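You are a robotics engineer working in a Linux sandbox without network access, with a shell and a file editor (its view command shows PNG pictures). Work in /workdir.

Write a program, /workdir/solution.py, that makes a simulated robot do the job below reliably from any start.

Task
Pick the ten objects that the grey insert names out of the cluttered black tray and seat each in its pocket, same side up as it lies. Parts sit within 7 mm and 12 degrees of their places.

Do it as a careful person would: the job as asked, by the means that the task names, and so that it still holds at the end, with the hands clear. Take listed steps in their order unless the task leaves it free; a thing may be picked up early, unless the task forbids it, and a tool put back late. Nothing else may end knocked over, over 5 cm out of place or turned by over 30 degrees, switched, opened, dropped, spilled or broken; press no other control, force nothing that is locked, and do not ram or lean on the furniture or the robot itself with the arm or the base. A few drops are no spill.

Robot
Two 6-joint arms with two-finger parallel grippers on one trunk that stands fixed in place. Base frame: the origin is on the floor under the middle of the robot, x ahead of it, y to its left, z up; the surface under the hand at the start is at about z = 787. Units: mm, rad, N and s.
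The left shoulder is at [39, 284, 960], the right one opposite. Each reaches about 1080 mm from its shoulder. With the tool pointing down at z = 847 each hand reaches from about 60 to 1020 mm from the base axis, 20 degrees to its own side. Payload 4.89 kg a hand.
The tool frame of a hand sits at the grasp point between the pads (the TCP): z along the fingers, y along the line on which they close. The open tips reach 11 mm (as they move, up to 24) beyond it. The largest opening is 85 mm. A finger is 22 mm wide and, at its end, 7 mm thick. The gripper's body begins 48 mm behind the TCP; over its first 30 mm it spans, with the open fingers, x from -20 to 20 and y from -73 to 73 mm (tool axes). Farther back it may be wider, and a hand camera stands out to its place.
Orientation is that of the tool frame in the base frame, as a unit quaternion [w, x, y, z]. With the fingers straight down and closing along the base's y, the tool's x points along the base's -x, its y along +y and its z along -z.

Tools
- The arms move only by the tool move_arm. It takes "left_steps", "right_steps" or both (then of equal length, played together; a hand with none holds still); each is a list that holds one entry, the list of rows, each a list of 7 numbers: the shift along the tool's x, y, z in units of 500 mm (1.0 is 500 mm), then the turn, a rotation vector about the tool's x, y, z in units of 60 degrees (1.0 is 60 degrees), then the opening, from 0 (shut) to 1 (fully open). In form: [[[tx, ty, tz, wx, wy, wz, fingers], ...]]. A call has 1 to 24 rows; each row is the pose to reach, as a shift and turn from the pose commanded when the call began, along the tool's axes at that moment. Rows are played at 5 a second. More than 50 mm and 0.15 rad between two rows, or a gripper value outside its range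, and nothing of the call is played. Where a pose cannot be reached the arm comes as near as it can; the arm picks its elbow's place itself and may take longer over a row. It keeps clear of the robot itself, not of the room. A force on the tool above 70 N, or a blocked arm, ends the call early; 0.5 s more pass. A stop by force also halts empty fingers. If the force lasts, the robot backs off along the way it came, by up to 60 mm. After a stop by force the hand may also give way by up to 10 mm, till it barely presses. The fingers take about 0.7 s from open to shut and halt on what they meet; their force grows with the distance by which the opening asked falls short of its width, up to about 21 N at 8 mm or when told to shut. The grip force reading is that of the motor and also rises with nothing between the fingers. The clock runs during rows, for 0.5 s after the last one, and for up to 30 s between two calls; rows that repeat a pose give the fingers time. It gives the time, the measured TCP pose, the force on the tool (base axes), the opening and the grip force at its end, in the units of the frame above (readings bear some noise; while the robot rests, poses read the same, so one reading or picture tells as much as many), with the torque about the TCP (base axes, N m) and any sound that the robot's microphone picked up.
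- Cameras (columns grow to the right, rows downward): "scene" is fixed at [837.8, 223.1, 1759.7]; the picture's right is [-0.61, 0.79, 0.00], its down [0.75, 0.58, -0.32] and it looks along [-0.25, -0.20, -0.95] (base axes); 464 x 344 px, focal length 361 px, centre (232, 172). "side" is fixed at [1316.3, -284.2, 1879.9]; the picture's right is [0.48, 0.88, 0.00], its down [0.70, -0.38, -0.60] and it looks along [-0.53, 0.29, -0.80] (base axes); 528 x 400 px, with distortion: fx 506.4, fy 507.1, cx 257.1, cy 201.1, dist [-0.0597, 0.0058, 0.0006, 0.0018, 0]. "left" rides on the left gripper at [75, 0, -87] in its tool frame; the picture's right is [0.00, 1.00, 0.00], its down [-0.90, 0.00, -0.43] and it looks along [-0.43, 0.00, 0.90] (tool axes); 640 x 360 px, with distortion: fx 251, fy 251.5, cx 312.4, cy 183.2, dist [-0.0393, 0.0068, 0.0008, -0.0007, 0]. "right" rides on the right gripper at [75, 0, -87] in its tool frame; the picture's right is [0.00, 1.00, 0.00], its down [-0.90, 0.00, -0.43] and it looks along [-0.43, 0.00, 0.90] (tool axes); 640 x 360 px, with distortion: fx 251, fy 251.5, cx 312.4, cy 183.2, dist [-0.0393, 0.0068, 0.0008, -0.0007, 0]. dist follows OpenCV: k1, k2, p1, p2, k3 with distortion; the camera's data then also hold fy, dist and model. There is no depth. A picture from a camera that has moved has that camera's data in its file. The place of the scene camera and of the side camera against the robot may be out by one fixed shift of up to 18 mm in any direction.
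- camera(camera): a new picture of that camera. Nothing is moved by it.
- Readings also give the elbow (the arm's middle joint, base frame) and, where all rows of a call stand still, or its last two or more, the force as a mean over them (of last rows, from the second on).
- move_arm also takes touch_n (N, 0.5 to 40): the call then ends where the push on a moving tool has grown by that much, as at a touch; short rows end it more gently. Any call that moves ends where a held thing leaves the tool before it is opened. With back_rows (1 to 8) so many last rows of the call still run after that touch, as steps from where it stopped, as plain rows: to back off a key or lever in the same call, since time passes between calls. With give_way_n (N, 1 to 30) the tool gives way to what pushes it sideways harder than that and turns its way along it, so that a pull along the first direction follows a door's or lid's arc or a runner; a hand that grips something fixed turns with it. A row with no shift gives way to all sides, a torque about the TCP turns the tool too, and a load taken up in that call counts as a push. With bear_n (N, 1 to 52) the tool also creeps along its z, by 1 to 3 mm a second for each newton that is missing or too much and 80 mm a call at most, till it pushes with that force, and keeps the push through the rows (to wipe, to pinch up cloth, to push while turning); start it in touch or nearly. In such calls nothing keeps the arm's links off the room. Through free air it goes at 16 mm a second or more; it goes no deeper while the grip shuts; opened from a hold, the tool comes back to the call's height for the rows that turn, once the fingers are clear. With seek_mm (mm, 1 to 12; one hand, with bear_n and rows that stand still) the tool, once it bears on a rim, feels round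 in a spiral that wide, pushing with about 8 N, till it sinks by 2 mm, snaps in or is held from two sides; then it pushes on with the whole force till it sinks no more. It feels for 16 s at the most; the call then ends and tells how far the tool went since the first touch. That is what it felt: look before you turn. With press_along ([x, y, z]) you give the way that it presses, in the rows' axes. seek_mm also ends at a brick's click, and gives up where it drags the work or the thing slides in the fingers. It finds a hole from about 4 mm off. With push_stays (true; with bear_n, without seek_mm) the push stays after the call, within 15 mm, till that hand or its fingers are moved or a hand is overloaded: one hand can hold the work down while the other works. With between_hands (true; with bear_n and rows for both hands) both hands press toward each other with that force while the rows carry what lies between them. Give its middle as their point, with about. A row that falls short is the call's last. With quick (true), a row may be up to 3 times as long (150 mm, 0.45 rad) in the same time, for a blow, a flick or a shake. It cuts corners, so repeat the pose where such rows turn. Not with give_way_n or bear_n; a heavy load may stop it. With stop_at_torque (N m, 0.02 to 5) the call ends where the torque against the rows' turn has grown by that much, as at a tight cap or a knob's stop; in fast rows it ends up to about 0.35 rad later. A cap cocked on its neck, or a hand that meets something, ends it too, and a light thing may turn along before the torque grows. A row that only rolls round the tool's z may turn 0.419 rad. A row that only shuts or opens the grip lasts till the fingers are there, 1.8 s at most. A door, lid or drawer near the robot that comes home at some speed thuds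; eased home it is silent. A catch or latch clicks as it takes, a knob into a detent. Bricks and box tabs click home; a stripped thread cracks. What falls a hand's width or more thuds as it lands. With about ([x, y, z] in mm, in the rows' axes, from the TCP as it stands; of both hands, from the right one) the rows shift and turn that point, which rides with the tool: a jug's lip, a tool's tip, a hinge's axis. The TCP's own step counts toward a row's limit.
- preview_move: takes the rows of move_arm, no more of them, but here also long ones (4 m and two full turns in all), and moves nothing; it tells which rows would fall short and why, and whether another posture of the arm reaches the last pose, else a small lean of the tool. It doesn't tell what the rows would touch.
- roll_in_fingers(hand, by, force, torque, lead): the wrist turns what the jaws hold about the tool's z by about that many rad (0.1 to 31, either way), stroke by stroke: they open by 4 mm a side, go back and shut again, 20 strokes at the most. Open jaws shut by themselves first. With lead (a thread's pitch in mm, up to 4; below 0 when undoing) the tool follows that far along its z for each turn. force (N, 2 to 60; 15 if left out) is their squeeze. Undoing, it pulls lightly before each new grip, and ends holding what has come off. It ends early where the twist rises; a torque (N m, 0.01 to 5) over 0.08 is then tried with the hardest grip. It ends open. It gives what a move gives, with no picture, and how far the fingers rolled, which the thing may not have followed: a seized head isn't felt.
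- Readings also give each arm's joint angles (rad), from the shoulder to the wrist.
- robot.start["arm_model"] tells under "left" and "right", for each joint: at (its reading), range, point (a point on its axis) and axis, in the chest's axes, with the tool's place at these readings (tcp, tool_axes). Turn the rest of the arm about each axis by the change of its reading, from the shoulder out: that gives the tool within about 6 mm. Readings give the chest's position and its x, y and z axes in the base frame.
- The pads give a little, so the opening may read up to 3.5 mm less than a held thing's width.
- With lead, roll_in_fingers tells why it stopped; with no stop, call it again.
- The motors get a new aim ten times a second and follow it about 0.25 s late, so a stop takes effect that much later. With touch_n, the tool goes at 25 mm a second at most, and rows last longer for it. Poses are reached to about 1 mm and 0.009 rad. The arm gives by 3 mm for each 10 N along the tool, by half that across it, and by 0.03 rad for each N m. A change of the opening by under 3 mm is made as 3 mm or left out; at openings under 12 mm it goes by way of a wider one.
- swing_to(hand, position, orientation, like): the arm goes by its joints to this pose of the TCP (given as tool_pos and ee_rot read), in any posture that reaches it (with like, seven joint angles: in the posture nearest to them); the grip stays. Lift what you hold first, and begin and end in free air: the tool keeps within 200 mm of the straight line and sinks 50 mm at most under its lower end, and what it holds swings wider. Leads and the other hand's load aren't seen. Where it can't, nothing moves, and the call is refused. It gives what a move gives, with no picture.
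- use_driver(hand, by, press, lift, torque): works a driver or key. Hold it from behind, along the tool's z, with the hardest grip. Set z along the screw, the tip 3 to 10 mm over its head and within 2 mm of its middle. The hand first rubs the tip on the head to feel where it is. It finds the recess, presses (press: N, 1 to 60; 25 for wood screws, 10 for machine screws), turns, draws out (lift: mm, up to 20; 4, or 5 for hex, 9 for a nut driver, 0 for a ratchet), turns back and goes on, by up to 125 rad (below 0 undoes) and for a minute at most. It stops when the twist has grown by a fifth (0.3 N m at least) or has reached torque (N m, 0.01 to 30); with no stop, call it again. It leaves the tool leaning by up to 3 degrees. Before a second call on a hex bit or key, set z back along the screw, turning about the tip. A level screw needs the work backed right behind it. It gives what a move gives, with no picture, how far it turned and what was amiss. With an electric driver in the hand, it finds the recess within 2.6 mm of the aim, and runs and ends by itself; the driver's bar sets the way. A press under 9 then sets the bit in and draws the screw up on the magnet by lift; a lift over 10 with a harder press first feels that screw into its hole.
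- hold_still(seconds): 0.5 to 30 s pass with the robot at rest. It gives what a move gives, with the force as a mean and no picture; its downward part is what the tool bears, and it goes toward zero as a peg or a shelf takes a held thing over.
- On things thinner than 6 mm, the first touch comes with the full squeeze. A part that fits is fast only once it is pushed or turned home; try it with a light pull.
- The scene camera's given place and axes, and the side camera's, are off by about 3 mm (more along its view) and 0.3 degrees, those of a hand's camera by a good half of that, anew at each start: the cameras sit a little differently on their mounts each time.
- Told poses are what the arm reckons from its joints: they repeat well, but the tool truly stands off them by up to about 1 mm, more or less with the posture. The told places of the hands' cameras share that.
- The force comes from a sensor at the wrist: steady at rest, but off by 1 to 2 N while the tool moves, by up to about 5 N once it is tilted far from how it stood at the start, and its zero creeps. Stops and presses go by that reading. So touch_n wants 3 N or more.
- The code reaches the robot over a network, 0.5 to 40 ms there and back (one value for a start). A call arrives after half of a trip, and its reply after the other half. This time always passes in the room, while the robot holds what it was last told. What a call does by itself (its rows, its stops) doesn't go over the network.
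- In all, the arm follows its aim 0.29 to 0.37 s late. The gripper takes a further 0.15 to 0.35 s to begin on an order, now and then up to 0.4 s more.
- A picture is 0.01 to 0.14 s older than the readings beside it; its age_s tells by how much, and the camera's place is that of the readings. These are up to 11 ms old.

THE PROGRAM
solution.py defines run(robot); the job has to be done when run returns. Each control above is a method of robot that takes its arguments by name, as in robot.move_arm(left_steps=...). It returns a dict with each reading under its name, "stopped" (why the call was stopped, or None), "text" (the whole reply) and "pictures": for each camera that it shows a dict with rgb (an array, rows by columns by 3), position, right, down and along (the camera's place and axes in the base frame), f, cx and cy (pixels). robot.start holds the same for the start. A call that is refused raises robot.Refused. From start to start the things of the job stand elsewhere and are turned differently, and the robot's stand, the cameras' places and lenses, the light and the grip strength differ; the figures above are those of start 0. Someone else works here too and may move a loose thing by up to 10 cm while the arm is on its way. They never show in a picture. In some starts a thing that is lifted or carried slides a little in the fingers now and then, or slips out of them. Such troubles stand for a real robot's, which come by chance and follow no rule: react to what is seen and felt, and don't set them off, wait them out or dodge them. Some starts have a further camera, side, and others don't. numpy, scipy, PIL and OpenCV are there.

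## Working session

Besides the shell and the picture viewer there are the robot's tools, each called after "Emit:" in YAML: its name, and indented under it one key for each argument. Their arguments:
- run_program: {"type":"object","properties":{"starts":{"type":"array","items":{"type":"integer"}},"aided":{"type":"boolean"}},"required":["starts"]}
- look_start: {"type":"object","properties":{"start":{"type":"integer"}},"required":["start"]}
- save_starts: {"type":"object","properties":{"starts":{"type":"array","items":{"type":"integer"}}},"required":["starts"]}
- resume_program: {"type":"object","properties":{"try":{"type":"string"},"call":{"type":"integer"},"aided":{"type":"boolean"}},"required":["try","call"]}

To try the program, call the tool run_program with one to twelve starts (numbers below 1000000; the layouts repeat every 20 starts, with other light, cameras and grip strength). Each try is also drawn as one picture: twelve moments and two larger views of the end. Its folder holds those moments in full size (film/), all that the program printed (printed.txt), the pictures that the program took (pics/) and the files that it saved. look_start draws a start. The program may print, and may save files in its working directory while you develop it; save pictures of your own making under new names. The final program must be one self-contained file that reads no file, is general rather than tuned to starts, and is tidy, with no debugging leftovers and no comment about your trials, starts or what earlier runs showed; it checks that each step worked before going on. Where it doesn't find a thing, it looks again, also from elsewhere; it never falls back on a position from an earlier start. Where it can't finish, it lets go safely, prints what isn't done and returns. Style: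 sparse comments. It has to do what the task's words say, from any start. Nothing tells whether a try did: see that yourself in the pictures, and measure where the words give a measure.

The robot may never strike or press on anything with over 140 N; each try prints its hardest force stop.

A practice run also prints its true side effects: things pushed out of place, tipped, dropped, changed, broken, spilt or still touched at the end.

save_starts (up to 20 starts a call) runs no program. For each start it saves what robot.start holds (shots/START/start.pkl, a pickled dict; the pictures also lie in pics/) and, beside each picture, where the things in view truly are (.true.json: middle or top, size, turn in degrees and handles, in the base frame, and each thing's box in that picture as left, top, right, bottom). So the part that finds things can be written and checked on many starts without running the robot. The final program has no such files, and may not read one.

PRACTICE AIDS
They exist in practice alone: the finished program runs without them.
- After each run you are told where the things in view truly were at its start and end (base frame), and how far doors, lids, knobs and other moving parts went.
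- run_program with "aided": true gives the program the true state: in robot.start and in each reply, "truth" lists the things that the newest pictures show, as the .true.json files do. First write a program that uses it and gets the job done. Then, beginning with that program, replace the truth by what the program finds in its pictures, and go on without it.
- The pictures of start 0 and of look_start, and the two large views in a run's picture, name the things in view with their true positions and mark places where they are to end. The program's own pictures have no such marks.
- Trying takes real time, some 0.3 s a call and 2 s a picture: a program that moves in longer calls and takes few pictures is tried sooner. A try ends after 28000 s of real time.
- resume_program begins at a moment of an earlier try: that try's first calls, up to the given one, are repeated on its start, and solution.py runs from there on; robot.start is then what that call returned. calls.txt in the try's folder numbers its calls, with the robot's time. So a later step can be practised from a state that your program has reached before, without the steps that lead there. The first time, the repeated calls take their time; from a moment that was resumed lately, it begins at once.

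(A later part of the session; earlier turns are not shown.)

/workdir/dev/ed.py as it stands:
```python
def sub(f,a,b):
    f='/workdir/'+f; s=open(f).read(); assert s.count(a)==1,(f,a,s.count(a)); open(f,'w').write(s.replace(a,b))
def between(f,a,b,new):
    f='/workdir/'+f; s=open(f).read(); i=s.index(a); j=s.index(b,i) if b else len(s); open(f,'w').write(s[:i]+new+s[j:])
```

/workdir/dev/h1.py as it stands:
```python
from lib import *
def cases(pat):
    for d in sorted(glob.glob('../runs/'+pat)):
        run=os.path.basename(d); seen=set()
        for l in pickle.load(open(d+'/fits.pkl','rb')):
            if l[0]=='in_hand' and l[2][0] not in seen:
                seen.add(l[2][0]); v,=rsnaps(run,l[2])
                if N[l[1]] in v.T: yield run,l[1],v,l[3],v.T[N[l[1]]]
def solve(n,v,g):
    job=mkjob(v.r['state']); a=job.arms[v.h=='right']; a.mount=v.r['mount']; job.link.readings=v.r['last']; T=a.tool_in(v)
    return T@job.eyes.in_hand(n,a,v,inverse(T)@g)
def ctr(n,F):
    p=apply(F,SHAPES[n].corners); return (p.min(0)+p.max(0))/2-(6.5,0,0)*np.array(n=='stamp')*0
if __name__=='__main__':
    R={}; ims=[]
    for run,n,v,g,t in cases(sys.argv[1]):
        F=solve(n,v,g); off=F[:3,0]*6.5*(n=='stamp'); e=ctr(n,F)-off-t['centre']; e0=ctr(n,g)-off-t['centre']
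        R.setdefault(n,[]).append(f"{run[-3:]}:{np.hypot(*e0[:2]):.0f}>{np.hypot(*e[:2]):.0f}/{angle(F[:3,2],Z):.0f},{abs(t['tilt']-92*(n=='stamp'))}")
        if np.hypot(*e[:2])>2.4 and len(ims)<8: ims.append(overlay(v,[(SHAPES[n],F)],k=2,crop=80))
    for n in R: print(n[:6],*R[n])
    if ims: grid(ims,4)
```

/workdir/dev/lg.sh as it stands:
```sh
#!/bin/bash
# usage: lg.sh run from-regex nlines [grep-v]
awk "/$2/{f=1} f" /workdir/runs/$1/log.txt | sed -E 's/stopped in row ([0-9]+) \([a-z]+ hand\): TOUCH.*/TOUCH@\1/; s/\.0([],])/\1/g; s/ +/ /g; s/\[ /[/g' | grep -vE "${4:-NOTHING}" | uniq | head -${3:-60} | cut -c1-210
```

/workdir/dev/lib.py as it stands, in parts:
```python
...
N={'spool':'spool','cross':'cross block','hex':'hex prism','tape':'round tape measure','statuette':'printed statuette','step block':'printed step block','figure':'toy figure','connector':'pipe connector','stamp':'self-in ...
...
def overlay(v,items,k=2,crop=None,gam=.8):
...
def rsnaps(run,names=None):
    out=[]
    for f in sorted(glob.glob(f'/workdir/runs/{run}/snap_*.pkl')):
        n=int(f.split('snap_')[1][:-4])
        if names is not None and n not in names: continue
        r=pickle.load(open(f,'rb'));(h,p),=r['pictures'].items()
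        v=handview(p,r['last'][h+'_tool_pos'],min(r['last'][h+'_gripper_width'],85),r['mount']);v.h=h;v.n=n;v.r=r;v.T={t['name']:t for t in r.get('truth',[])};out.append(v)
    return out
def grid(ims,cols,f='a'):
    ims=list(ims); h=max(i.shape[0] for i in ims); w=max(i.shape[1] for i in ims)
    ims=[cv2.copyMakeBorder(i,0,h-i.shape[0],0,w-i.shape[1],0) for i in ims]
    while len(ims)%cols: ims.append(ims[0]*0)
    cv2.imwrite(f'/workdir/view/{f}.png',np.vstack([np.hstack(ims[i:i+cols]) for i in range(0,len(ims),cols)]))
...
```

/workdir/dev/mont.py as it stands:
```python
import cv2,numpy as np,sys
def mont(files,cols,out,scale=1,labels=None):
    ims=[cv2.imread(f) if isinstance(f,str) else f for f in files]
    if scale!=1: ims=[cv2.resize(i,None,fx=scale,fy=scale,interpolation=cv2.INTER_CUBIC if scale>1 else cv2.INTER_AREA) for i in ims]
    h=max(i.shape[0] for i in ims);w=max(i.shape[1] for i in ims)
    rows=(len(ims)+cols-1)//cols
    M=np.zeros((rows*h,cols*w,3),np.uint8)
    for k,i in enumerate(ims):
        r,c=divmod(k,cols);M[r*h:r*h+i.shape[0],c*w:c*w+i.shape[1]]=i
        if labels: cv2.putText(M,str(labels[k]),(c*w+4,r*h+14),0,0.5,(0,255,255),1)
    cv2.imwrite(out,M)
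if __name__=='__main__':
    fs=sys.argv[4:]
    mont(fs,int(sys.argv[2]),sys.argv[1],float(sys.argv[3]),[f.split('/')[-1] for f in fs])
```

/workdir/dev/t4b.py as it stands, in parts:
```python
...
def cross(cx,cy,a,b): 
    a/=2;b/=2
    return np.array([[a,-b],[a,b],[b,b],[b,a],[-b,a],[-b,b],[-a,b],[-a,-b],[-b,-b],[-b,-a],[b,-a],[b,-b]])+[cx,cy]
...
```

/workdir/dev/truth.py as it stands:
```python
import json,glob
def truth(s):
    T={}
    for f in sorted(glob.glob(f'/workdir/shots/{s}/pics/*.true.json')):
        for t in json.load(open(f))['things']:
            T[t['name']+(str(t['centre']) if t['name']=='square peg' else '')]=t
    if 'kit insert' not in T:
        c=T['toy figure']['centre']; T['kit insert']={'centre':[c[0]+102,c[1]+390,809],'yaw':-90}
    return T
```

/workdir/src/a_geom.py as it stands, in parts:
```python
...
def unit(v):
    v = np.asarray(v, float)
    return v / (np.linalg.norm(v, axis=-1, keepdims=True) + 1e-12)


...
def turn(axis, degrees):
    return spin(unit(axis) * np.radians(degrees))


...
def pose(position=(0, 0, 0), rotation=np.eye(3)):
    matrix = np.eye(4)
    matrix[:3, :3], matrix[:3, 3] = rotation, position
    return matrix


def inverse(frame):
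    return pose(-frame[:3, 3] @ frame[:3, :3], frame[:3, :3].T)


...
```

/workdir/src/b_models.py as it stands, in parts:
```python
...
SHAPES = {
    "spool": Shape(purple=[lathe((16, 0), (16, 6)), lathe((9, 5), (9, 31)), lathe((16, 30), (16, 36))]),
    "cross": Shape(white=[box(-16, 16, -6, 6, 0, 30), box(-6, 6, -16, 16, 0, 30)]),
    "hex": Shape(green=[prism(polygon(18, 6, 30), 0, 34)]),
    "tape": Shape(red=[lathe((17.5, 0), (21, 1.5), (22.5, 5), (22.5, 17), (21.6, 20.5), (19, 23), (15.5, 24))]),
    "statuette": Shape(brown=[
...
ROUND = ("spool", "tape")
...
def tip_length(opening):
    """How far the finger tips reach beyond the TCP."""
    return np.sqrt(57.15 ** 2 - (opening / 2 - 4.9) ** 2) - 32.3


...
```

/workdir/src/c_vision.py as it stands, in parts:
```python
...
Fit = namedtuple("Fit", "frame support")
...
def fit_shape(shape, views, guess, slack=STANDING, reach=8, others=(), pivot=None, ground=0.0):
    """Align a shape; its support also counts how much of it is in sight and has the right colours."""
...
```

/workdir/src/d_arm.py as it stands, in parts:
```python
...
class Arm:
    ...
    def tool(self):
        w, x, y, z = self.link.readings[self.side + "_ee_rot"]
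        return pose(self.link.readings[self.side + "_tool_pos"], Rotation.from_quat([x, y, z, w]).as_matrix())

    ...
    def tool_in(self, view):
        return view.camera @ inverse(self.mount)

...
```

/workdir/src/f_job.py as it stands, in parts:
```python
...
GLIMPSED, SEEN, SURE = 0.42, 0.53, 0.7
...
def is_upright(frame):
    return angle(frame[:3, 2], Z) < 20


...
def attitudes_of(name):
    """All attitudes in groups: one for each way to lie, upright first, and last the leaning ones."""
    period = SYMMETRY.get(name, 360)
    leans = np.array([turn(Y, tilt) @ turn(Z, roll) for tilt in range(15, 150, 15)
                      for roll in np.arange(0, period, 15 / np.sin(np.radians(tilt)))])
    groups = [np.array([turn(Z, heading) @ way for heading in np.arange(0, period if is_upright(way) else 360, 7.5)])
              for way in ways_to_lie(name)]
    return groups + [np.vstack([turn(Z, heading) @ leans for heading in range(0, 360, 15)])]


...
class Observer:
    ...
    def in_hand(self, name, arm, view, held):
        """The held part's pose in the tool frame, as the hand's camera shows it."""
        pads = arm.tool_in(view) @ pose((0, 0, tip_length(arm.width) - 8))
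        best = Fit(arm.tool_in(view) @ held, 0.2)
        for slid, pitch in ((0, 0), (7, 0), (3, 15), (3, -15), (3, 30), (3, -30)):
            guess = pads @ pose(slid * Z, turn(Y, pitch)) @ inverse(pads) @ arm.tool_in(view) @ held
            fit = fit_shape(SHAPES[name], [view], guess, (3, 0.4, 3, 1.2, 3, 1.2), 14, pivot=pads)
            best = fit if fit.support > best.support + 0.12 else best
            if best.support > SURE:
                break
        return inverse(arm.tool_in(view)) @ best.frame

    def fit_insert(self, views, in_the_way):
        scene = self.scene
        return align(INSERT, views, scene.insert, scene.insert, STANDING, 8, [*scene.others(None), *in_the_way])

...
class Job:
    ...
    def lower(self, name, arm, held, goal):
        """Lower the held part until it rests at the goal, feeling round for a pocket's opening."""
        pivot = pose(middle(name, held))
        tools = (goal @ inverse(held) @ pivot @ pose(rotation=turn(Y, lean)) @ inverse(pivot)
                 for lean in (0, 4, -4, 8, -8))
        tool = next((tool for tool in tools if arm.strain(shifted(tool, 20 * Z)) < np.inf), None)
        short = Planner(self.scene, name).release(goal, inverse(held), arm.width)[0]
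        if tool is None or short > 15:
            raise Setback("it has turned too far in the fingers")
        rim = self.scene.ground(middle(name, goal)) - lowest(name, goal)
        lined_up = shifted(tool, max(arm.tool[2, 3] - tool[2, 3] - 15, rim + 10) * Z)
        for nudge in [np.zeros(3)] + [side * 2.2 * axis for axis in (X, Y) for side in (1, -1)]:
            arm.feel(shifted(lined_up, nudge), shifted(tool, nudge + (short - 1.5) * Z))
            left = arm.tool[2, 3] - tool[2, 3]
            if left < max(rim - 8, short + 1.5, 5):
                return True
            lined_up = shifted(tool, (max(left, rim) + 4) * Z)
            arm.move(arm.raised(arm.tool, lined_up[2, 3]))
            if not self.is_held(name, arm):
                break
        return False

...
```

View /workdir/view/a.png

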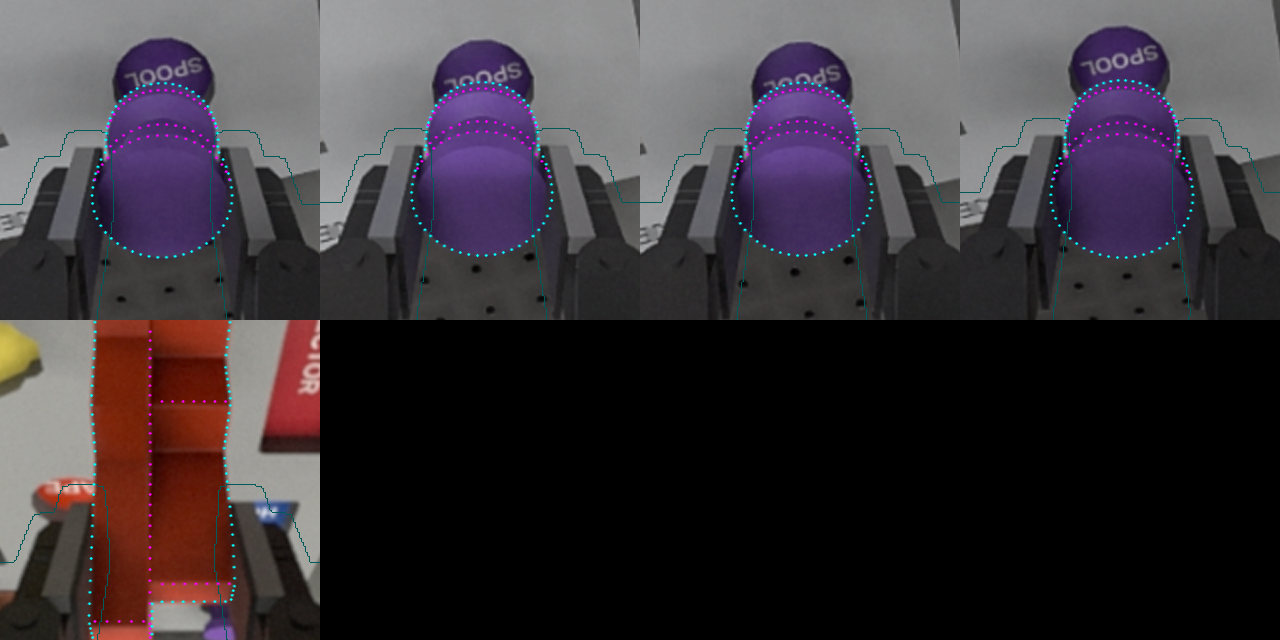

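```bash
cd /workdir/dev && python - <<'E'
from ed import *
between('src/f_job.py','        pads = arm.tool_in(view)','    def fit_insert','''        shape, tool = SHAPES[name], arm.tool_in(view)
        pads = tool @ pose((0, 0, tip_length(arm.width) - 8))
        best = fit_shape(shape, [view], tool @ held, (0.5, 0.3, 0.5, 0.5, 1, 0.5), 4, pivot=pads)
        best = best if best.support > 0.3 else Fit(tool @ held, 0.25)
        for slid, pitch in ((0, 0), (7, 0), (3, 15), (3, -15), (3, 30), (3, -30)):
            if best.support > SURE:
                break
            guess = pads @ pose(slid * Z, turn(Y, pitch)) @ inverse(pads) @ tool @ held
            fit = fit_shape(shape, [view], guess, (3, 0.4, 3, 1.2, 3, 1.2), 14, pivot=pads)
            best = fit if fit.support > best.support + 0.1 else best
        return inverse(tool) @ best.frame

''')
sub('src/f_job.py','''    groups = [np.array([turn(Z, heading) @ way for heading in np.arange(0, period if is_upright(way) else 360, 7.5)])
''','''    step = 15 if name in ROUND else 7.5
    groups = [np.array([turn(Z, heading) @ way for heading in np.arange(0, period if is_upright(way) else 360, step)])
''')
sub('src/f_job.py','''        for nudge in [np.zeros(3)] + [side * 2.2 * axis for axis in (X, Y) for side in (1, -1)]:
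''','''        across = unit(tool[:3, 1] * (1, 1, 0))
        for x, y in ((0, 0), (2.2, 0), (-2.2, 0), (0, 2.2), (0, -2.2), (4.4, 0), (-4.4, 0)):
            nudge = x * np.cross(across, Z) + y * across
''')
E
python h1.py '015_*' | cut -c1-200; python h1.py '017_*'; cd ..; dev/lg.sh 017_start202 '=== tape' 64 'in_hand|look|park|OUT' | cut -c1-190
```

```text
spool 100:1>1/0,0 101:1>0/1,0 102:0>1/1,0 103:1>1/0,0 104:1>0/0,1 104:3>0/94,84 104:0>0/0,179 105:1>1/0,0 105:2>1/88,84 105:1>0/0,0 108:0>1/0,0 110:1>0/1,2
cross 100:1>1/0,0 101:0>0/0,0 102:0>0/0,0 103:1>1/1,0 104:2>1/0,1 105:1>0/0,0 105:1>1/1,1 108:1>1/0,0 110:0>0/1,0
statue 100:1>1/0,0 101:0>1/0,0 102:0>1/1,1 103:0>1/1,0 104:1>0/1,0 105:1>0/0,1 108:1>0/0,0 110:1>1/1,1
hex 100:1>1/1,1 101:1>0/0,0 102:1>1/0,1 103:1>1/0,0 104:1>0/0,0 105:1>1/0,1 108:1>1/1,0 110:0>1/0,0
step b 100:1>1/0,0 101:0>1/0,1 102:1>2/1,0 103:0>0/0,0 104:1>0/1,0 105:1>1/2,1 108:0>1/1,1 110:1>1/1,0
stamp 100:1>1/0,0 101:1>1/1,0 101:0>0/1,1 102:1>0/0,0 102:1>1/1,1 103:1>1/1,1 104:0>0/0,0 104:1>1/1,1 105:1>1/0,0 108:1>0/3,3 110:0>0/1,1
figure 100:1>1/0,1 101:1>1/0,0 102:2>0/1,0 103:0>0/0,0 104:1>1/1,0 105:1>0/1,1 108:1>1/1,0 110:1>1/0,0
tape 100:1>1/1,1 101:1>1/1,0 102:1>1/0,1 102:0>1/1,1 103:1>1/0,0 104:0>1/1,1 104:0>0/1,1 105:1>1/1,0 108:1>1/1,1 108:3>2/1,60 108:1>1/0,79 108:2>1/27,86 108:1>2/0,24 110:0>0/1,1
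connec 100:1>1/2,2 100:1>1/1,1 101:1>2/1,1 101:1>1/1,0 102:2>2/1,0 102:1>1/1,1 103:1>1/2,1 104:0>0/2,1 104:0>0/0,1 105:0>0/1,1 108:1>1/1,0 108:1>1/1,2 110:1>1/2,4 110:1>1/0,0
spool 103:0>1/0,0 103:3>3/0,6 103:3>3/0,6 103:0>0/0,0 105:0>0/0,0 200:1>0/0,0 201:2>1/0,0 202:1>1/0,0 204:2>1/0,0 207:0>0/0,0 211:0>0/0,1
cross 103:0>0/1,0 105:1>1/0,0 200:0>0/0,0 201:1>1/0,0 202:1>1/1,0 204:1>1/0,0 207:0>0/1,0 211:0>0/0,0
statue 103:1>0/1,0 105:0>1/1,0 200:0>0/1,0 201:0>1/0,0 202:1>1/0,0 204:1>1/0,0 207:1>1/1,0 211:0>0/0,1
hex 103:1>1/1,1 105:1>0/0,0 200:0>1/1,1 201:1>1/0,0 202:1>1/0,0 204:1>1/0,0 207:1>1/0,1 211:0>0/1,0
step b 103:1>0/0,0 105:1>1/0,0 200:1>0/0,0 201:0>1/0,0 202:1>2/2,0 204:1>0/1,1 207:1>0/1,0 211:1>1/1,0
stamp 103:1>1/0,0 105:1>1/1,0 105:1>1/3,3 200:0>0/0,0 201:1>0/1,0 201:0>1/1,0 202:0>1/3,3 202:1>1/2,2 204:1>1/7,6 204:2>1/1,1 207:2>1/0,0 211:0>0/0,0
figure 103:0>0/1,0 105:1>1/1,1 200:0>1/1,0 201:1>0/1,0 202:0>0/0,0 204:1>0/1,1 207:1>1/0,1 211:0>0/0,1
tape 103:1>1/0,0 105:1>1/1,1 200:1>1/1,1 201:0>0/0,0 202:1>0/0,0 202:1>1/0,0 204:1>1/0,0 204:0>0/0,1 207:2>1/1,0 211:0>0/0,0
connec 103:1>0/0,0 105:1>0/0,2 105:1>1/0,1 200:1>0/0,1 200:0>0/1,0 201:1>0/1,0 201:1>1/1,1 202:1>0/0,2 204:0>1/1,1 204:1>1/2,1 207:1>1/0,0 207:1>1/0,1 211:2>1/1,0 211:2>1/1,0
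=== tape call 109 real 266s
PLAN tape cost 2.9 right grip(0, 0, 15) tilt 0 yaw 23 op 56 side [-16.6 6.9 0. ] goal [500. 0. 787. 0. 0. 15.]
 #113 241s r travel<approach n18 [838.8, -164.9, 935.3] w56.0 g0.1 F[-0.4, -0.8, -0.3] 
FIT approach tape v[114] s0.92 at [838.4 -164.6 815. ] [-0. -0. 7.5] d[-1. 0.8 -0. -0. -0. 0. ] TRUE [838, -164, 815] yaw -90.0 tilt 0 z [803, 827]
 #115 246s r feel<grasp n22 [838.5, -165, 851.6] w56.0 g0.1 F[-0.4, -0.5, 1.1] TOUCH@21
tape: the fingers did not get round it
SEARCH tape v[118, 120] s0.91 [838.6 -164.7 803. -0. -0. 7.5] 0.3s TRUE [838, -164, 815] yaw -90.0 tilt 0 z [803, 827]
PLAN tape cost 2.9 right grip(0, 0, 15) tilt 0 yaw -7 op 56 side [-16.6 6.9 0. ] goal [500. 0. 787. 0. 0. 15.]
 #123 263s r travel<approach n11 [838.7, -165.3, 935.6] w56.0 g0.0 F[-0.2, -0.3, 0] 
FIT approach tape v[124] s0.90 at [838.2 -164.7 815. ] [-0. -0. 7.5] d[-0.4 -0. -0. -0. -0. -0. ] TRUE [838, -164, 815] yaw -90.0 tilt 0 z [803, 827]
 #125 268s r feel<grasp n22 [838.3, -164.1, 834.8] w56.0 g0.1 F[0.1, -0.4, 0.3] 
 #126 270s r set_opening<grasp n3 [838.1, -164.1, 834.6] w44.0 g34.9 F[-0.4, -0.4, 0.2] 
 #127 271s r transfer<seat n5 [821.4, -157.8, 837] w44.0 g34.8 F[0.2, -0.1, -0.7] 
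 #128 273s r transfer<seat n6 [821.5, -157.6, 934.9] w44.0 g34.8 F[-0.5, -0.2, -0.7] 
 #129 276s r hover<deliver n15 [499.6, 0.9, 868.9] w44.0 g34.6 F[0.1, -0.6, -0.7] 
 #131 280s r feel<lower n12 [501.3, -0.1, 819.5] w44.0 g34.8 F[0, -0.4, -0.6] TOUCH@12
 #132 282s r set_opening<let_go n3 [501.3, -0.1, 819.4] w53.6 g0.1 F[-0.3, -0.4, -0.5] 
 #133 284s r let_go<transfer n7 [501.3, -0.1, 935] w53.6 g0.1 F[-0.8, -0.8, -0.8] 
FIT check tape v[134] s0.96 at [501. 0.3 798.2] [-0.1 -0.4 15. ] d[1. 0.3 -0.8 -0. -0.4 -0. ] TRUE [500, 1, 800] yaw -82.0 tilt 0 z [787, 812]
PLAN tape cost 0.2 left grip(0, 0, 15) tilt 0 yaw -15 op 60 side [0. 0. 0.] goal [895.8 261.5 806.2 0. -0.1 14.9]
 #136 292s l travel<approach n18 [500.8, 0, 935] w60.3 g0.1 F[0, 0.9, 0.6] 
FIT approach tape v[137] s0.93 at [500.9 0.3 798.2] [-0.1 -0.4 15. ] d[-0.1 0.1 -0. -0. -0. -0. ] TRUE [500, 1, 800] yaw -82.0 tilt 0 z [787, 812]
 #138 297s l feel<grasp n24 [501.7, 0.5, 821.7] w60.3 g0.0 F[-0.6, 0.4, 0] 
 #139 298s l feel<grasp n1 [500.7, 0.5, 817.8] w60.3 g0.0 F[0.1, 0.8, 0.6] 
 #140 300s l set_opening<grasp n3 [500.7, 0.5, 817.9] w44.8 g34.7 F[0.1, 0.9, 0.6] 
 #141 301s l transfer<seat n2 [500.6, 0.5, 850.5] w44.8 g34.4 F[-0.3, 0.6, -0.7] 
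 #142 305s l hover<deliver n19 [895.4, 261.1, 927.3] w44.8 g34.7 F[-0.1, 0.5, -0.5] 
 #144 310s l feel<lower n19 [895.8, 262, 842.1] w44.8 g34.5 F[0.3, 0.2, 0] 
 #145 311s l set_opening<let_go n3 [895.9, 262, 842.2] w55.2 g0.0 F[0.1, 0.2, 0.2] 
 #146 313s l let_go<transfer n6 [895.8, 262.3, 935.2] w55.2 g0.1 F[-0.1, -0.1, -0.4] 
FIT check tape v[147] s0.88 at [896.1 261. 818.3] [0. -0. 15.] d[0.7 -0.9 0. 0. 0. 0. ] TRUE [894, 262, 818] yaw -81.0 tilt 0 z [806, 830]
=== tape SEATED
=== hook pack call 147 real 367s
PLAN hook pack cost 1.1 left grip[-57.5 1.5 35.1] tilt 45 yaw 61 op 36 side [-30.6 17.1 -0. ] goal [930.4 359.9 806.3 -0. -0.1 -0. ]
 #148 318s l travel<approach n20 [852, -182.5, 935.5] w36.4 g0.1 F[1.9, 2.5, -0.2] 
FIT approach hook pack v[149] s0.38 at [894.9 -203.4 821. ] [-0. -0. -42.9] d[4.7 3. 0. 0. -0. -13.7] TRUE [904, -212, 821] yaw -133.0 tilt 0 z [803, 838]
SEARCH hook pack v[151, 154] s0.79 [906.8 -213. 803. 0. -0. -43.4] 0.3s TRUE [904, -212, 821] yaw -133.0 tilt 0 z [803, 838]
SEARCH hook pack v[156, 158, 161, 163] s0.76 [906.3 -212.8 803. 0. -0. -43.4] 0.1s TRUE [904, -212, 821] yaw -133.0 tilt 0 z [803, 838]
SEARCH connector v[156, 158, 161, 163] s0.88 [886.4 -274.8 803.7 0. -0. -1. ] 0.1s TRUE [887, -275, 828] yaw -91.0 tilt 0 z [803, 852]
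hook pack: it is not where it seemed to be
PLAN hook pack cost 1.2 left grip[-57.5 1.5 35.1] tilt 45 yaw 47 op 36 side [-25.4 24.1 -0. ] goal [930.4 359.9 806.3 -0. -0.1 -0. ]
 #164 347s l travel<approach n13 [873.1, -179.2, 933.7] w36.4 g0.0 F[2.6, 2.7, 0.1] 
FIT approach hook pack v[165] s0.72 at [903.6 -211.6 821. ] [0. -0. -43.8] d[0.2 0.6 0. -0. -0. -0.4] TRUE [904, -212, 821] yaw -133.0 tilt 0 z [803, 838]
 #166 352s l feel<pinch n22 [872.8, -178, 849.9] w36.4 g0.0 F[3, 2.3, 0.5] 
 #167 354s l set_opening<pinch n3 [873.7, -178.6, 858.2] w14.4 g35.0 F[3.3, 0.8, 10.4] 
 #168 356s l transfer_pack<seat n7 [848.8, -154.3, 867.8] w10.4 g34.9 F[5.7, -0.7, 8.8] 
 #169 358s l transfer_pack<seat n7 [850.2, -157.1, 983.9] w0.8 g27.2 F[2.7, 2.2, -0.4] 
 #170 363s l hover<deliver_pack n20 [902.9, 360.4, 949.5] w0.8 g27.7 F[0.9, 2.5, -0.7] 
 #172 366s l feel<deliver_pack n13 [900.9, 360.6, 891.5] w0.8 g26.9 F[1.2, 2.5, -0.5] 
 #173 368s l set_opening<transfer_pack n3 [900.9, 360.6, 891.5] w36.0 g0.1 F[1.2, 2.4, -0.4] 
 #174 370s l feel<transfer_pack n10 [876.7, 362.7, 852.6] w36.0 g0.1 F[0.4, 1.7, -0.1] 
 #175 372s l transfer_pack<seat n5 [844.4, 362, 883.9] w36.0 g0.1 F[0.5, 2.6, -0.9] 
FIT check hook pack v[178] s0.88 at [918. 358.1 823.1] [-0.1 -0. -2.2] d[-3.8 -1.1 -1.2 -0.1 0.1 -2.2] TRUE [918, 358, 824] yaw -92.0 tilt 0 z [806, 841]
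 #179 382s l travel<nudge_pack n17 [847.7, 362.6, 935.1] w0.0 g27.3 F[-0.2, 0.9, -0.3] 
 #180 386s l feel<nudge_pack n16 [847.2, 362.7, 860.4] w0.0 g28.2 F[-0.2, 0.5, 0.6] 
 #181 388s l nudge_pack<seat n11 [865.5, 363.2, 859.9] w0.0 g28.5 F[-0.7, 0.6, 0.6] 
 #182 389s l nudge_pack<seat n2 [861.4, 362.6, 860.2] w0.0 g28.2 F[-0.1, 0.7, -0.3] 
FIT check hook pack v[185] s0.88 at [926.6 358.3 822.9] [-0. -0.1 -0.5] d[-1.6 -0.2 -1.4 -0. 0. -0.4] TRUE [926, 358, 824] yaw -90.0 tilt 0 z [806, 841]
=== hook pack SEATED
=== connector call 185 real 462s
PLAN connector cost 5.7 right grip(52.5, -5, 38) tilt 24 yaw 89 op 46 side [0. 0. 0.] goal [499.4 -0.1 787.7 0. 0. 0. ]
 #189 408s r travel<approach n23 [939.5, -290, 936.1] w46.3 g0.1 F[1.1, -0.7, 0.4] 
FIT approach connector v[190] s0.73 at [890.2 -274.6 828.2] [0. -0. -1.8] d[3.3 0.1 -0. 0. 0. -0.9] TRUE [890, -274, 828] yaw -92.0 tilt 0 z [803, 852]
 #191 412s r feel<grasp n17 [942.4, -288.2, 872.5] w46.3 g0.1 F[1.6, -0.1, 0.6] TOUCH@16
```

```bash
cd /workdir; dev/lg.sh 017_start202 '#191' 40 'look|park|OUT' | cut -c1-190; dev/lg.sh 017_start207 '=== tape' 14 'in_hand|look|park|OUT' | cut -c1-190; grep -h 'PLAN connector\|PLAN tape' runs/017*/log.txt | sed -E 's/ +/ /g' | cut -c1-125 | sort
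```

```text
 #191 412s r feel<grasp n17 [942.4, -288.2, 872.5] w46.3 g0.1 F[1.6, -0.1, 0.6] TOUCH@16
connector: the fingers did not get round it
SEARCH connector v[194, 196] s0.89 [889.8 -274.7 803.7 0. -0. -1.4] 0.8s TRUE [890, -274, 828] yaw -92.0 tilt 0 z [803, 852]
PLAN connector cost 6.0 right grip(-12, -6.5, 29) tilt 0 yaw -1 op 26 side [0. 0. 0.] goal [499.4 -0.1 787.7 0. 0. 0. ]
 #199 428s r travel<approach n13 [878.1, -282, 936.1] w25.6 g0.1 F[0, -0.3, -0.1] 
FIT approach connector v[200] s0.86 at [890.4 -274.4 828.3] [0. -0. -1.7] d[0.1 0.1 -0. 0. 0. -0.3] TRUE [890, -274, 828] yaw -92.0 tilt 0 z [803, 852]
 #201 432s r feel<grasp n18 [877.4, -280.7, 854.3] w25.6 g0.0 F[0, -0.2, -0.1] 
 #202 434s r set_opening<grasp n3 [877.4, -280.6, 854.5] w16.8 g34.2 F[-0.2, -0.2, 0.4] 
 #203 436s r transfer<seat n6 [876.9, -280.4, 955.2] w16.8 g35.2 F[-0.3, 0, -1.3] 
 #204 437s r hover<deliver n18 [840.6, -267.5, 969] w0.0 g28.4 F[0, -0.9, -0.1] stopped in row 3 (right hand): the held thing left the tool; the commanded pose is now the measured one
 #205 438s r set_opening<put_back n3 [840.5, -267.1, 969.3] w0.0 g28.3 F[0.1, -0.4, -0.4] 
connector: stopped in row 3 (right hand): the held thing left the tool; the commanded pose is now the measured one
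SEARCH connector v[207, 209] s0.79 [915.9 -214.6 819.2 89.9 -4.7 -0.9] 1.1s TRUE [915, -239, 819] yaw -4.0 tilt 90 z [799, 840]
SEARCH connector v[207, 209, 211, 213] s0.84 [916. -214.4 819.2 89.9 -4.7 -0.9] 0.5s TRUE [915, -239, 819] yaw -4.0 tilt 90 z [799, 840]
PLAN connector cost 10.5 right grip(11, 0, 12.7) tilt 8 yaw -4 op 42 side [0. 0. 0.] goal [500.5 24.6 803.2 89.9 -3.8 0. ]
 #216 464s r travel<approach n14 [923.9, -227.1, 935.9] w42.0 g0.0 F[0, -0.1, 0.1] 
FIT approach connector v[217] s0.83 at [914.8 -239.3 819.3] [89.9 -4.8 -1. ] d[-0.2 -0.4 -0. -0. -0. -0.1] TRUE [915, -239, 819] yaw -4.0 tilt 90 z [799, 840]
 #218 469s r feel<grasp n21 [923.9, -228, 837.5] w42.0 g0.1 F[0.3, -0.5, 0.6] 
 #219 471s r set_opening<grasp n3 [923.9, -228.1, 837.6] w26.0 g35.2 F[0.1, -0.7, 0.8] 
 #220 473s r transfer<seat n6 [924.1, -227.7, 938.5] w26.0 g35.0 F[-0.4, -0.5, -0.5] 
 #221 476s r hover<deliver n18 [530.9, -28.9, 881.5] w0.0 g27.5 F[0.4, -0.6, -0.1] stopped in row 15 (right hand): the held thing left the tool; the commanded pose is now the measured one
 #222 477s r set_opening<put_back n3 [530.8, -28.8, 881.7] w0.0 g26.8 F[-0.2, -0.2, 0.4] 
connector: stopped in row 15 (right hand): the held thing left the tool; the commanded pose is now the measured one
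SEARCH connector v[225, 227] s0.89 [565.8 -54.9 801.8 -84.8 -12.1 13.1] 2.6s TRUE [559, -30, 804] yaw -70.0 tilt 87 z [785, 824]
PLAN connector cost 6.3 left grip(52.5, -5, 38) tilt 42 yaw -74 op 46 side [0. 0. 0.] goal [778.8 382.5 806.1 -0. -0.1 -0.2]
 #229 498s l travel<approach n23 [602.5, 7.6, 934.9] w46.3 g0.0 F[4, 1.5, 0.7] 
FIT approach connector v[230] s0.86 at [559.4 -31. 803.6] [-84.8 -12.2 13.3] d[0. 0.2 0. -0. 0. 0.2] TRUE [559, -30, 804] yaw -70.0 tilt 87 z [785, 824]
 #231 504s l feel<grasp n24 [602.6, 7.7, 823] w46.3 g0.2 F[3.6, 1.3, 0.4] 
 #232 506s l set_opening<grasp n3 [602.5, 7.8, 822.9] w32.1 g34.6 F[3.4, 1.2, 0.4] 
 #233 506s l transfer<seat n2 [602.2, 7.9, 854.5] w32.1 g35.4 F[3.5, 1.9, -1.2] 
 #234 511s l hover<deliver n18 [831.9, 364.3, 980] w32.1 g35.4 F[-2.9, 0.2, -0.9] 
FIT in_hand connector v[235] s0.83 at [779.8 381.8 952.9] [0.6 0.3 0.9] d[-0.5 0.3 -0.3 0.8 0.6 1.1] TRUE [780, 381, 954] yaw -90.0 tilt 2 z [928, 979]
 #236 516s l feel<lower n24 [829.3, 365.2, 866.3] w32.1 g34.9 F[-3, -0.1, -0.3] 
 #237 517s l feel<lower n2 [829.5, 364.5, 858.9] w32.1 g34.4 F[-3.3, -0.4, -0.6] TOUCH@2
 #238 519s l set_opening<let_go n3 [829.5, 364.6, 859] w41.6 g0.1 F[-3.2, -0.4, -0.2] 
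 #239 521s l let_go<transfer n6 [829, 363.9, 938.7] w41.6 g0.0 F[-3, 0, -0.8] 
FIT check connector v[240] s0.74 at [778.5 381.8 830.7] [0.6 0. -0.3] d[0.2 -0.2 0.1 0.6 0.1 -0.3] TRUE [778, 381, 831] yaw -91.0 tilt 0 z [806, 855]
=== connector SEATED
FIT check spool v[242, 244, 246] s0.78 at [1039.2 361. 824.5] [-0. -0.5 -0.1] d[-0.3 0.3 -0.3 0. 0. -0. ] TRUE [1039, 361, 824] yaw -98.0 tilt 0 z [806, 842]
FIT check cross v[242, 244, 246] s0.69 at [1040.8 279.7 821.9] [0. -1.6 -0.4] d[0.3 0.6 0. 0.1 -1. -0.1] TRUE [1041, 280, 821] yaw -90.0 tilt 0 z [806, 836]
=== tape call 106 real 267s
PLAN tape cost 2.9 right grip(0, 0, 15) tilt 0 yaw 8 op 56 side [-16.6 6.9 0. ] goal [426.4 0. 787. 0. 0. 15. ]
 #109 235s r travel<approach n12 [737.5, -265.7, 935.8] w56.3 g0.1 F[-0.6, 0.3, 0.1] 
FIT approach tape v[110] s0.91 at [736.7 -264.1 815. ] [-0. 0. 7.5] d[-1.1 0.5 -0. -0. -0. 0. ] TRUE [738, -264, 815] yaw -90.0 tilt 0 z [803, 827]
 #111 240s r feel<grasp n22 [736.4, -264.1, 849.8] w56.3 g0.3 F[-0.6, 0.7, 1.3] TOUCH@21
tape: the fingers did not get round it
SEARCH tape v[114, 116] s0.89 [737. -264.5 803. -0. -0. 0. ] 2.1s TRUE [738, -264, 815] yaw -90.0 tilt 0 z [803, 827]
PLAN tape cost 2.5 right grip(6, 0, 15) tilt 16 yaw -30 op 60 side [-16.6 6.9 0. ] goal [793.3 161.7 806.1 -0.1 -0. 45.1]
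 #117 252s r travel<approach n12 [726.8, -259.1, 934.7] w60.5 g0.1 F[0.4, 0.4, -0.1] 
FIT approach tape v[118] s0.86 at [736.5 -263.6 815. ] [-0. -0. 0.] d[-0.4 0.9 0. 0. -0. -0. ] TRUE [738, -264, 815] yaw -90.0 tilt 0 z [803, 827]
 #119 257s r feel<grasp n22 [727.6, -258.7, 833.4] w60.5 g0.1 F[-0.2, 0.1, 0] 
 #120 259s r set_opening<grasp n3 [727.5, -258.7, 833.5] w43.7 g42.7 F[0.1, 0, 0.4] 
 #121 260s r transfer<seat n5 [711.3, -251.8, 835.5] w43.7 g42.8 F[0.1, 0.2, -0.7] 
 #122 262s r transfer<seat n6 [710.8, -251.9, 934.6] w43.7 g42.7 F[0.4, 0.2, -0.7] 
PLAN connector cost 0.3 left grip(11, 0, 15) tilt 1 yaw 0 op 42 side [0. 0. 0.] goal [778. 481.9 806.2 -0. 0. -0.2]
PLAN connector cost 0.4 left grip(11, 0, 15) tilt 0 yaw 0 op 42 side [0. 0. 0.] goal [678.1 431.6 806.2 -0. -0.1 0.1]
PLAN connector cost 0.4 left grip(11, 0, 15) tilt 0 yaw 0 op 42 side [0. 0. 0.] goal [728.5 432.1 806.3 0. -0.1 -0.2]
PLAN connector cost 0.4 left grip(11, 0, 15) tilt 0 yaw 1 op 42 side [0. 0. 0.] goal [729.1 382.4 806. -0. -0.1 -0.2]
PLAN connector cost 0.5 left grip(11, 0, 15) tilt 0 yaw 0 op 42 side [0. 0. 0.] goal [677.6 281.7 806. -0.1 -0. 0.1]
PLAN connector cost 0.5 left grip(11, 0, 15) tilt 0 yaw 1 op 42 side [0. 0. 0.] goal [727.4 281.7 806.1 -0.1 0.2 0. ]
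PLAN connector cost 10.5 right grip(11, 0, 12.7) tilt 8 yaw -4 op 42 side [0. 0. 0.] goal [500.5 24.6 803.2 89.9 -3.8 0. ]
PLAN connector cost 3.2 right grip(52.5, -5, 38) tilt 16 yaw 89 op 46 side [0. 0. 0.] goal [578.3 281.8 806.1 0. -0. -0.1]
PLAN connector cost 3.8 right grip(52.5, -5, 38) tilt 0 yaw 89 op 46 side [0. 0. 0.] goal [478.8 -0.1 787.7 0. 0. 0. ]
PLAN connector cost 3.8 right grip(52.5, -5, 38) tilt 0 yaw 90 op 46 side [0. 0. 0.] goal [427.7 -0.1 787.7 0. 0. 0. ]
PLAN connector cost 3.9 right grip(52.5, -5, 38) tilt 0 yaw 89 op 46 side [0. 0. 0.] goal [475. -0.1 787.7 0. 0. 0. ]
PLAN connector cost 3.9 right grip(52.5, -5, 38) tilt 0 yaw 90 op 46 side [0. 0. 0.] goal [425.8 -0.1 787.7 0. 0. 0. ]
PLAN connector cost 4.0 right grip(52.5, -5, 38) tilt 0 yaw 89 op 46 side [0. 0. 0.] goal [477.4 -0.1 787.7 0. 0. 0. ]
PLAN connector cost 5.7 right grip(52.5, -5, 38) tilt 24 yaw 89 op 46 side [0. 0. 0.] goal [499.4 -0.1 787.7 0. 0. 0. ]
PLAN connector cost 6.0 right grip(-12, -6.5, 29) tilt 0 yaw -1 op 26 side [0. 0. 0.] goal [499.4 -0.1 787.7 0. 0. 0. ]
PLAN connector cost 6.3 left grip(52.5, -5, 38) tilt 42 yaw -74 op 46 side [0. 0. 0.] goal [778.8 382.5 806.1 -0. -0.1 -0.2]
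PLAN connector cost 6.3 right grip(50, -5, 40) tilt 16 yaw 0 op 34 side [0. 0. 0.] goal [499.4 -0.1 787.7 0. 0. 0. ]
PLAN tape cost 0.1 left grip(0, 0, 15) tilt 0 yaw -15 op 60 side [0. 0. 0.] goal [844.7 160.8 805.8 -0.1 0.2 -0.1]
PLAN tape cost 0.2 left grip(0, 0, 15) tilt 0 yaw -15 op 60 side [0. 0. 0.] goal [895.8 261.5 806.2 0. -0.1 14.9]
PLAN tape cost 0.7 left grip(6, 0, 15) tilt 0 yaw -30 op 60 side [-16.6 6.9 0. ] goal [794.5 312.1 806.3 0. -0.1 0.1]
PLAN tape cost 1.0 left grip(6, 0, 15) tilt 8 yaw -30 op 60 side [-16.6 6.9 0. ] goal [695. 162.8 806.1 0. -0. -0.2]
PLAN tape cost 1.8 left grip(6, 0, 15) tilt 8 yaw -23 op 60 side [-16.6 6.9 0. ] goal [845.2 311.6 806.3 0. -0.1 14.8]
PLAN tape cost 1.9 right grip(6, 0, 15) tilt 0 yaw -30 op 60 side [-16.6 6.9 0. ] goal [475.6 0. 787. 0. 0. 0. ]
PLAN tape cost 2.2 left grip(6, 0, 15) tilt 16 yaw -22 op 60 side [-16.6 6.9 0. ] goal [894.7 360.8 806.2 -0. 0. 14.8]
PLAN tape cost 2.5 right grip(6, 0, 15) tilt 16 yaw -30 op 60 side [-16.6 6.9 0. ] goal [793.3 161.7 806.1 -0.1 -0. 45.1]
PLAN tape cost 2.6 left grip(6, 0, 15) tilt 16 yaw -38 op 60 side [-16.6 6.9 0. ] goal [845.5 261.5 806.1 -0. -0.1 14.8]
PLAN tape cost 2.9 right grip(0, 0, 15) tilt 0 yaw -7 op 56 side [-16.6 6.9 0. ] goal [500. 0. 787. 0. 0. 15.]
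PLAN tape cost 2.9 right grip(0, 0, 15) tilt 0 yaw 23 op 56 side [-16.6 6.9 0. ] goal [500. 0. 787. 0. 0. 15.]
PLAN tape cost 2.9 right grip(0, 0, 15) tilt 0 yaw 8 op 56 side [-16.6 6.9 0. ] goal [426.4 0. 787. 0. 0. 15. ]
```

```bash
cd /workdir; grep -h 'PLAN connector' runs/01[45]*/log.txt | grep right | sed -E 's/ +/ /g' | cut -c1-85 | sort; grep -h '^connector:' runs/01[45]*/log.txt | cut -c1-80; cd dev; cat > w3.py <<'E'
from lib import *
run=sys.argv[1]; n=sys.argv[2]; ims=[]
for v in rsnaps(run,list(map(int,sys.argv[3:]))):
    st=v.r['state']; F=st['parts'].get(n)
    if F is None: F=pose(np.array(v.T[N[n]]['centre'])-SHAPES[n].middle)
    ims.append(overlay(v,[(SHAPES[n],F)],k=2,crop=130))
grid(ims,2)
E
python w3.py 017_start202 connector 156 200
```

```text
PLAN connector cost 2.7 right grip(-12, -6.5, 29) tilt 0 yaw 0 op 26 side [0. 0. 0.] 
PLAN connector cost 3.5 right grip(50, -5, 40) tilt 16 yaw 3 op 37 side [0. 0. 0.] go
PLAN connector cost 4.9 right grip(50, -5, 40) tilt 0 yaw -1 op 34 side [0. 0. 0.] go
PLAN connector cost 4.9 right grip(50, -5, 40) tilt 8 yaw -1 op 34 side [0. 0. 0.] go
PLAN connector cost 5.2 right grip(50, -5, 40) tilt 0 yaw -0 op 34 side [0. 0. 0.] go
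PLAN connector cost 5.2 right grip(50, -5, 40) tilt 0 yaw -1 op 34 side [0. 0. 0.] go
PLAN connector cost 5.5 right grip(50, -5, 40) tilt 0 yaw -0 op 34 side [0. 0. 0.] go
PLAN connector cost 5.6 right grip(50, -5, 40) tilt 8 yaw -0 op 34 side [0. 0. 0.] go
PLAN connector cost 5.7 right grip(50, -5, 40) tilt 0 yaw -0 op 34 side [0. 0. 0.] go
PLAN connector cost 6.1 right grip(50, -5, 40) tilt 16 yaw 1 op 34 side [0. 0. 0.] go
PLAN connector cost 6.8 right grip(50, -5, 40) tilt 16 yaw 0 op 34 side [0. 0. 0.] go
connector: there is no room to take it
connector: there is no room to take it
connector: there is no room to take it
connector: there is no room to take it
connector: there is no room to take it
connector: there is no room to take it
connector: there is no room to take it
connector: there is no room to take it
connector: there is no room to take it
connector: there is no room to take it
connector: there is no room to take it
connector: there is no room to take it
connector: there is no room to take it
connector: there is no room to take it
connector: there is no room to take it
connector: there is no room to take it
connector: stopped in row 5 (right hand): the held thing left the tool; the comm
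connector: stopped in row 6 (right hand): the held thing left the tool; the comm
connector: stopped in row 8 (left hand): the held thing left the tool; the comma
connector: there is no room to take it
connector: there is no room to take it
```

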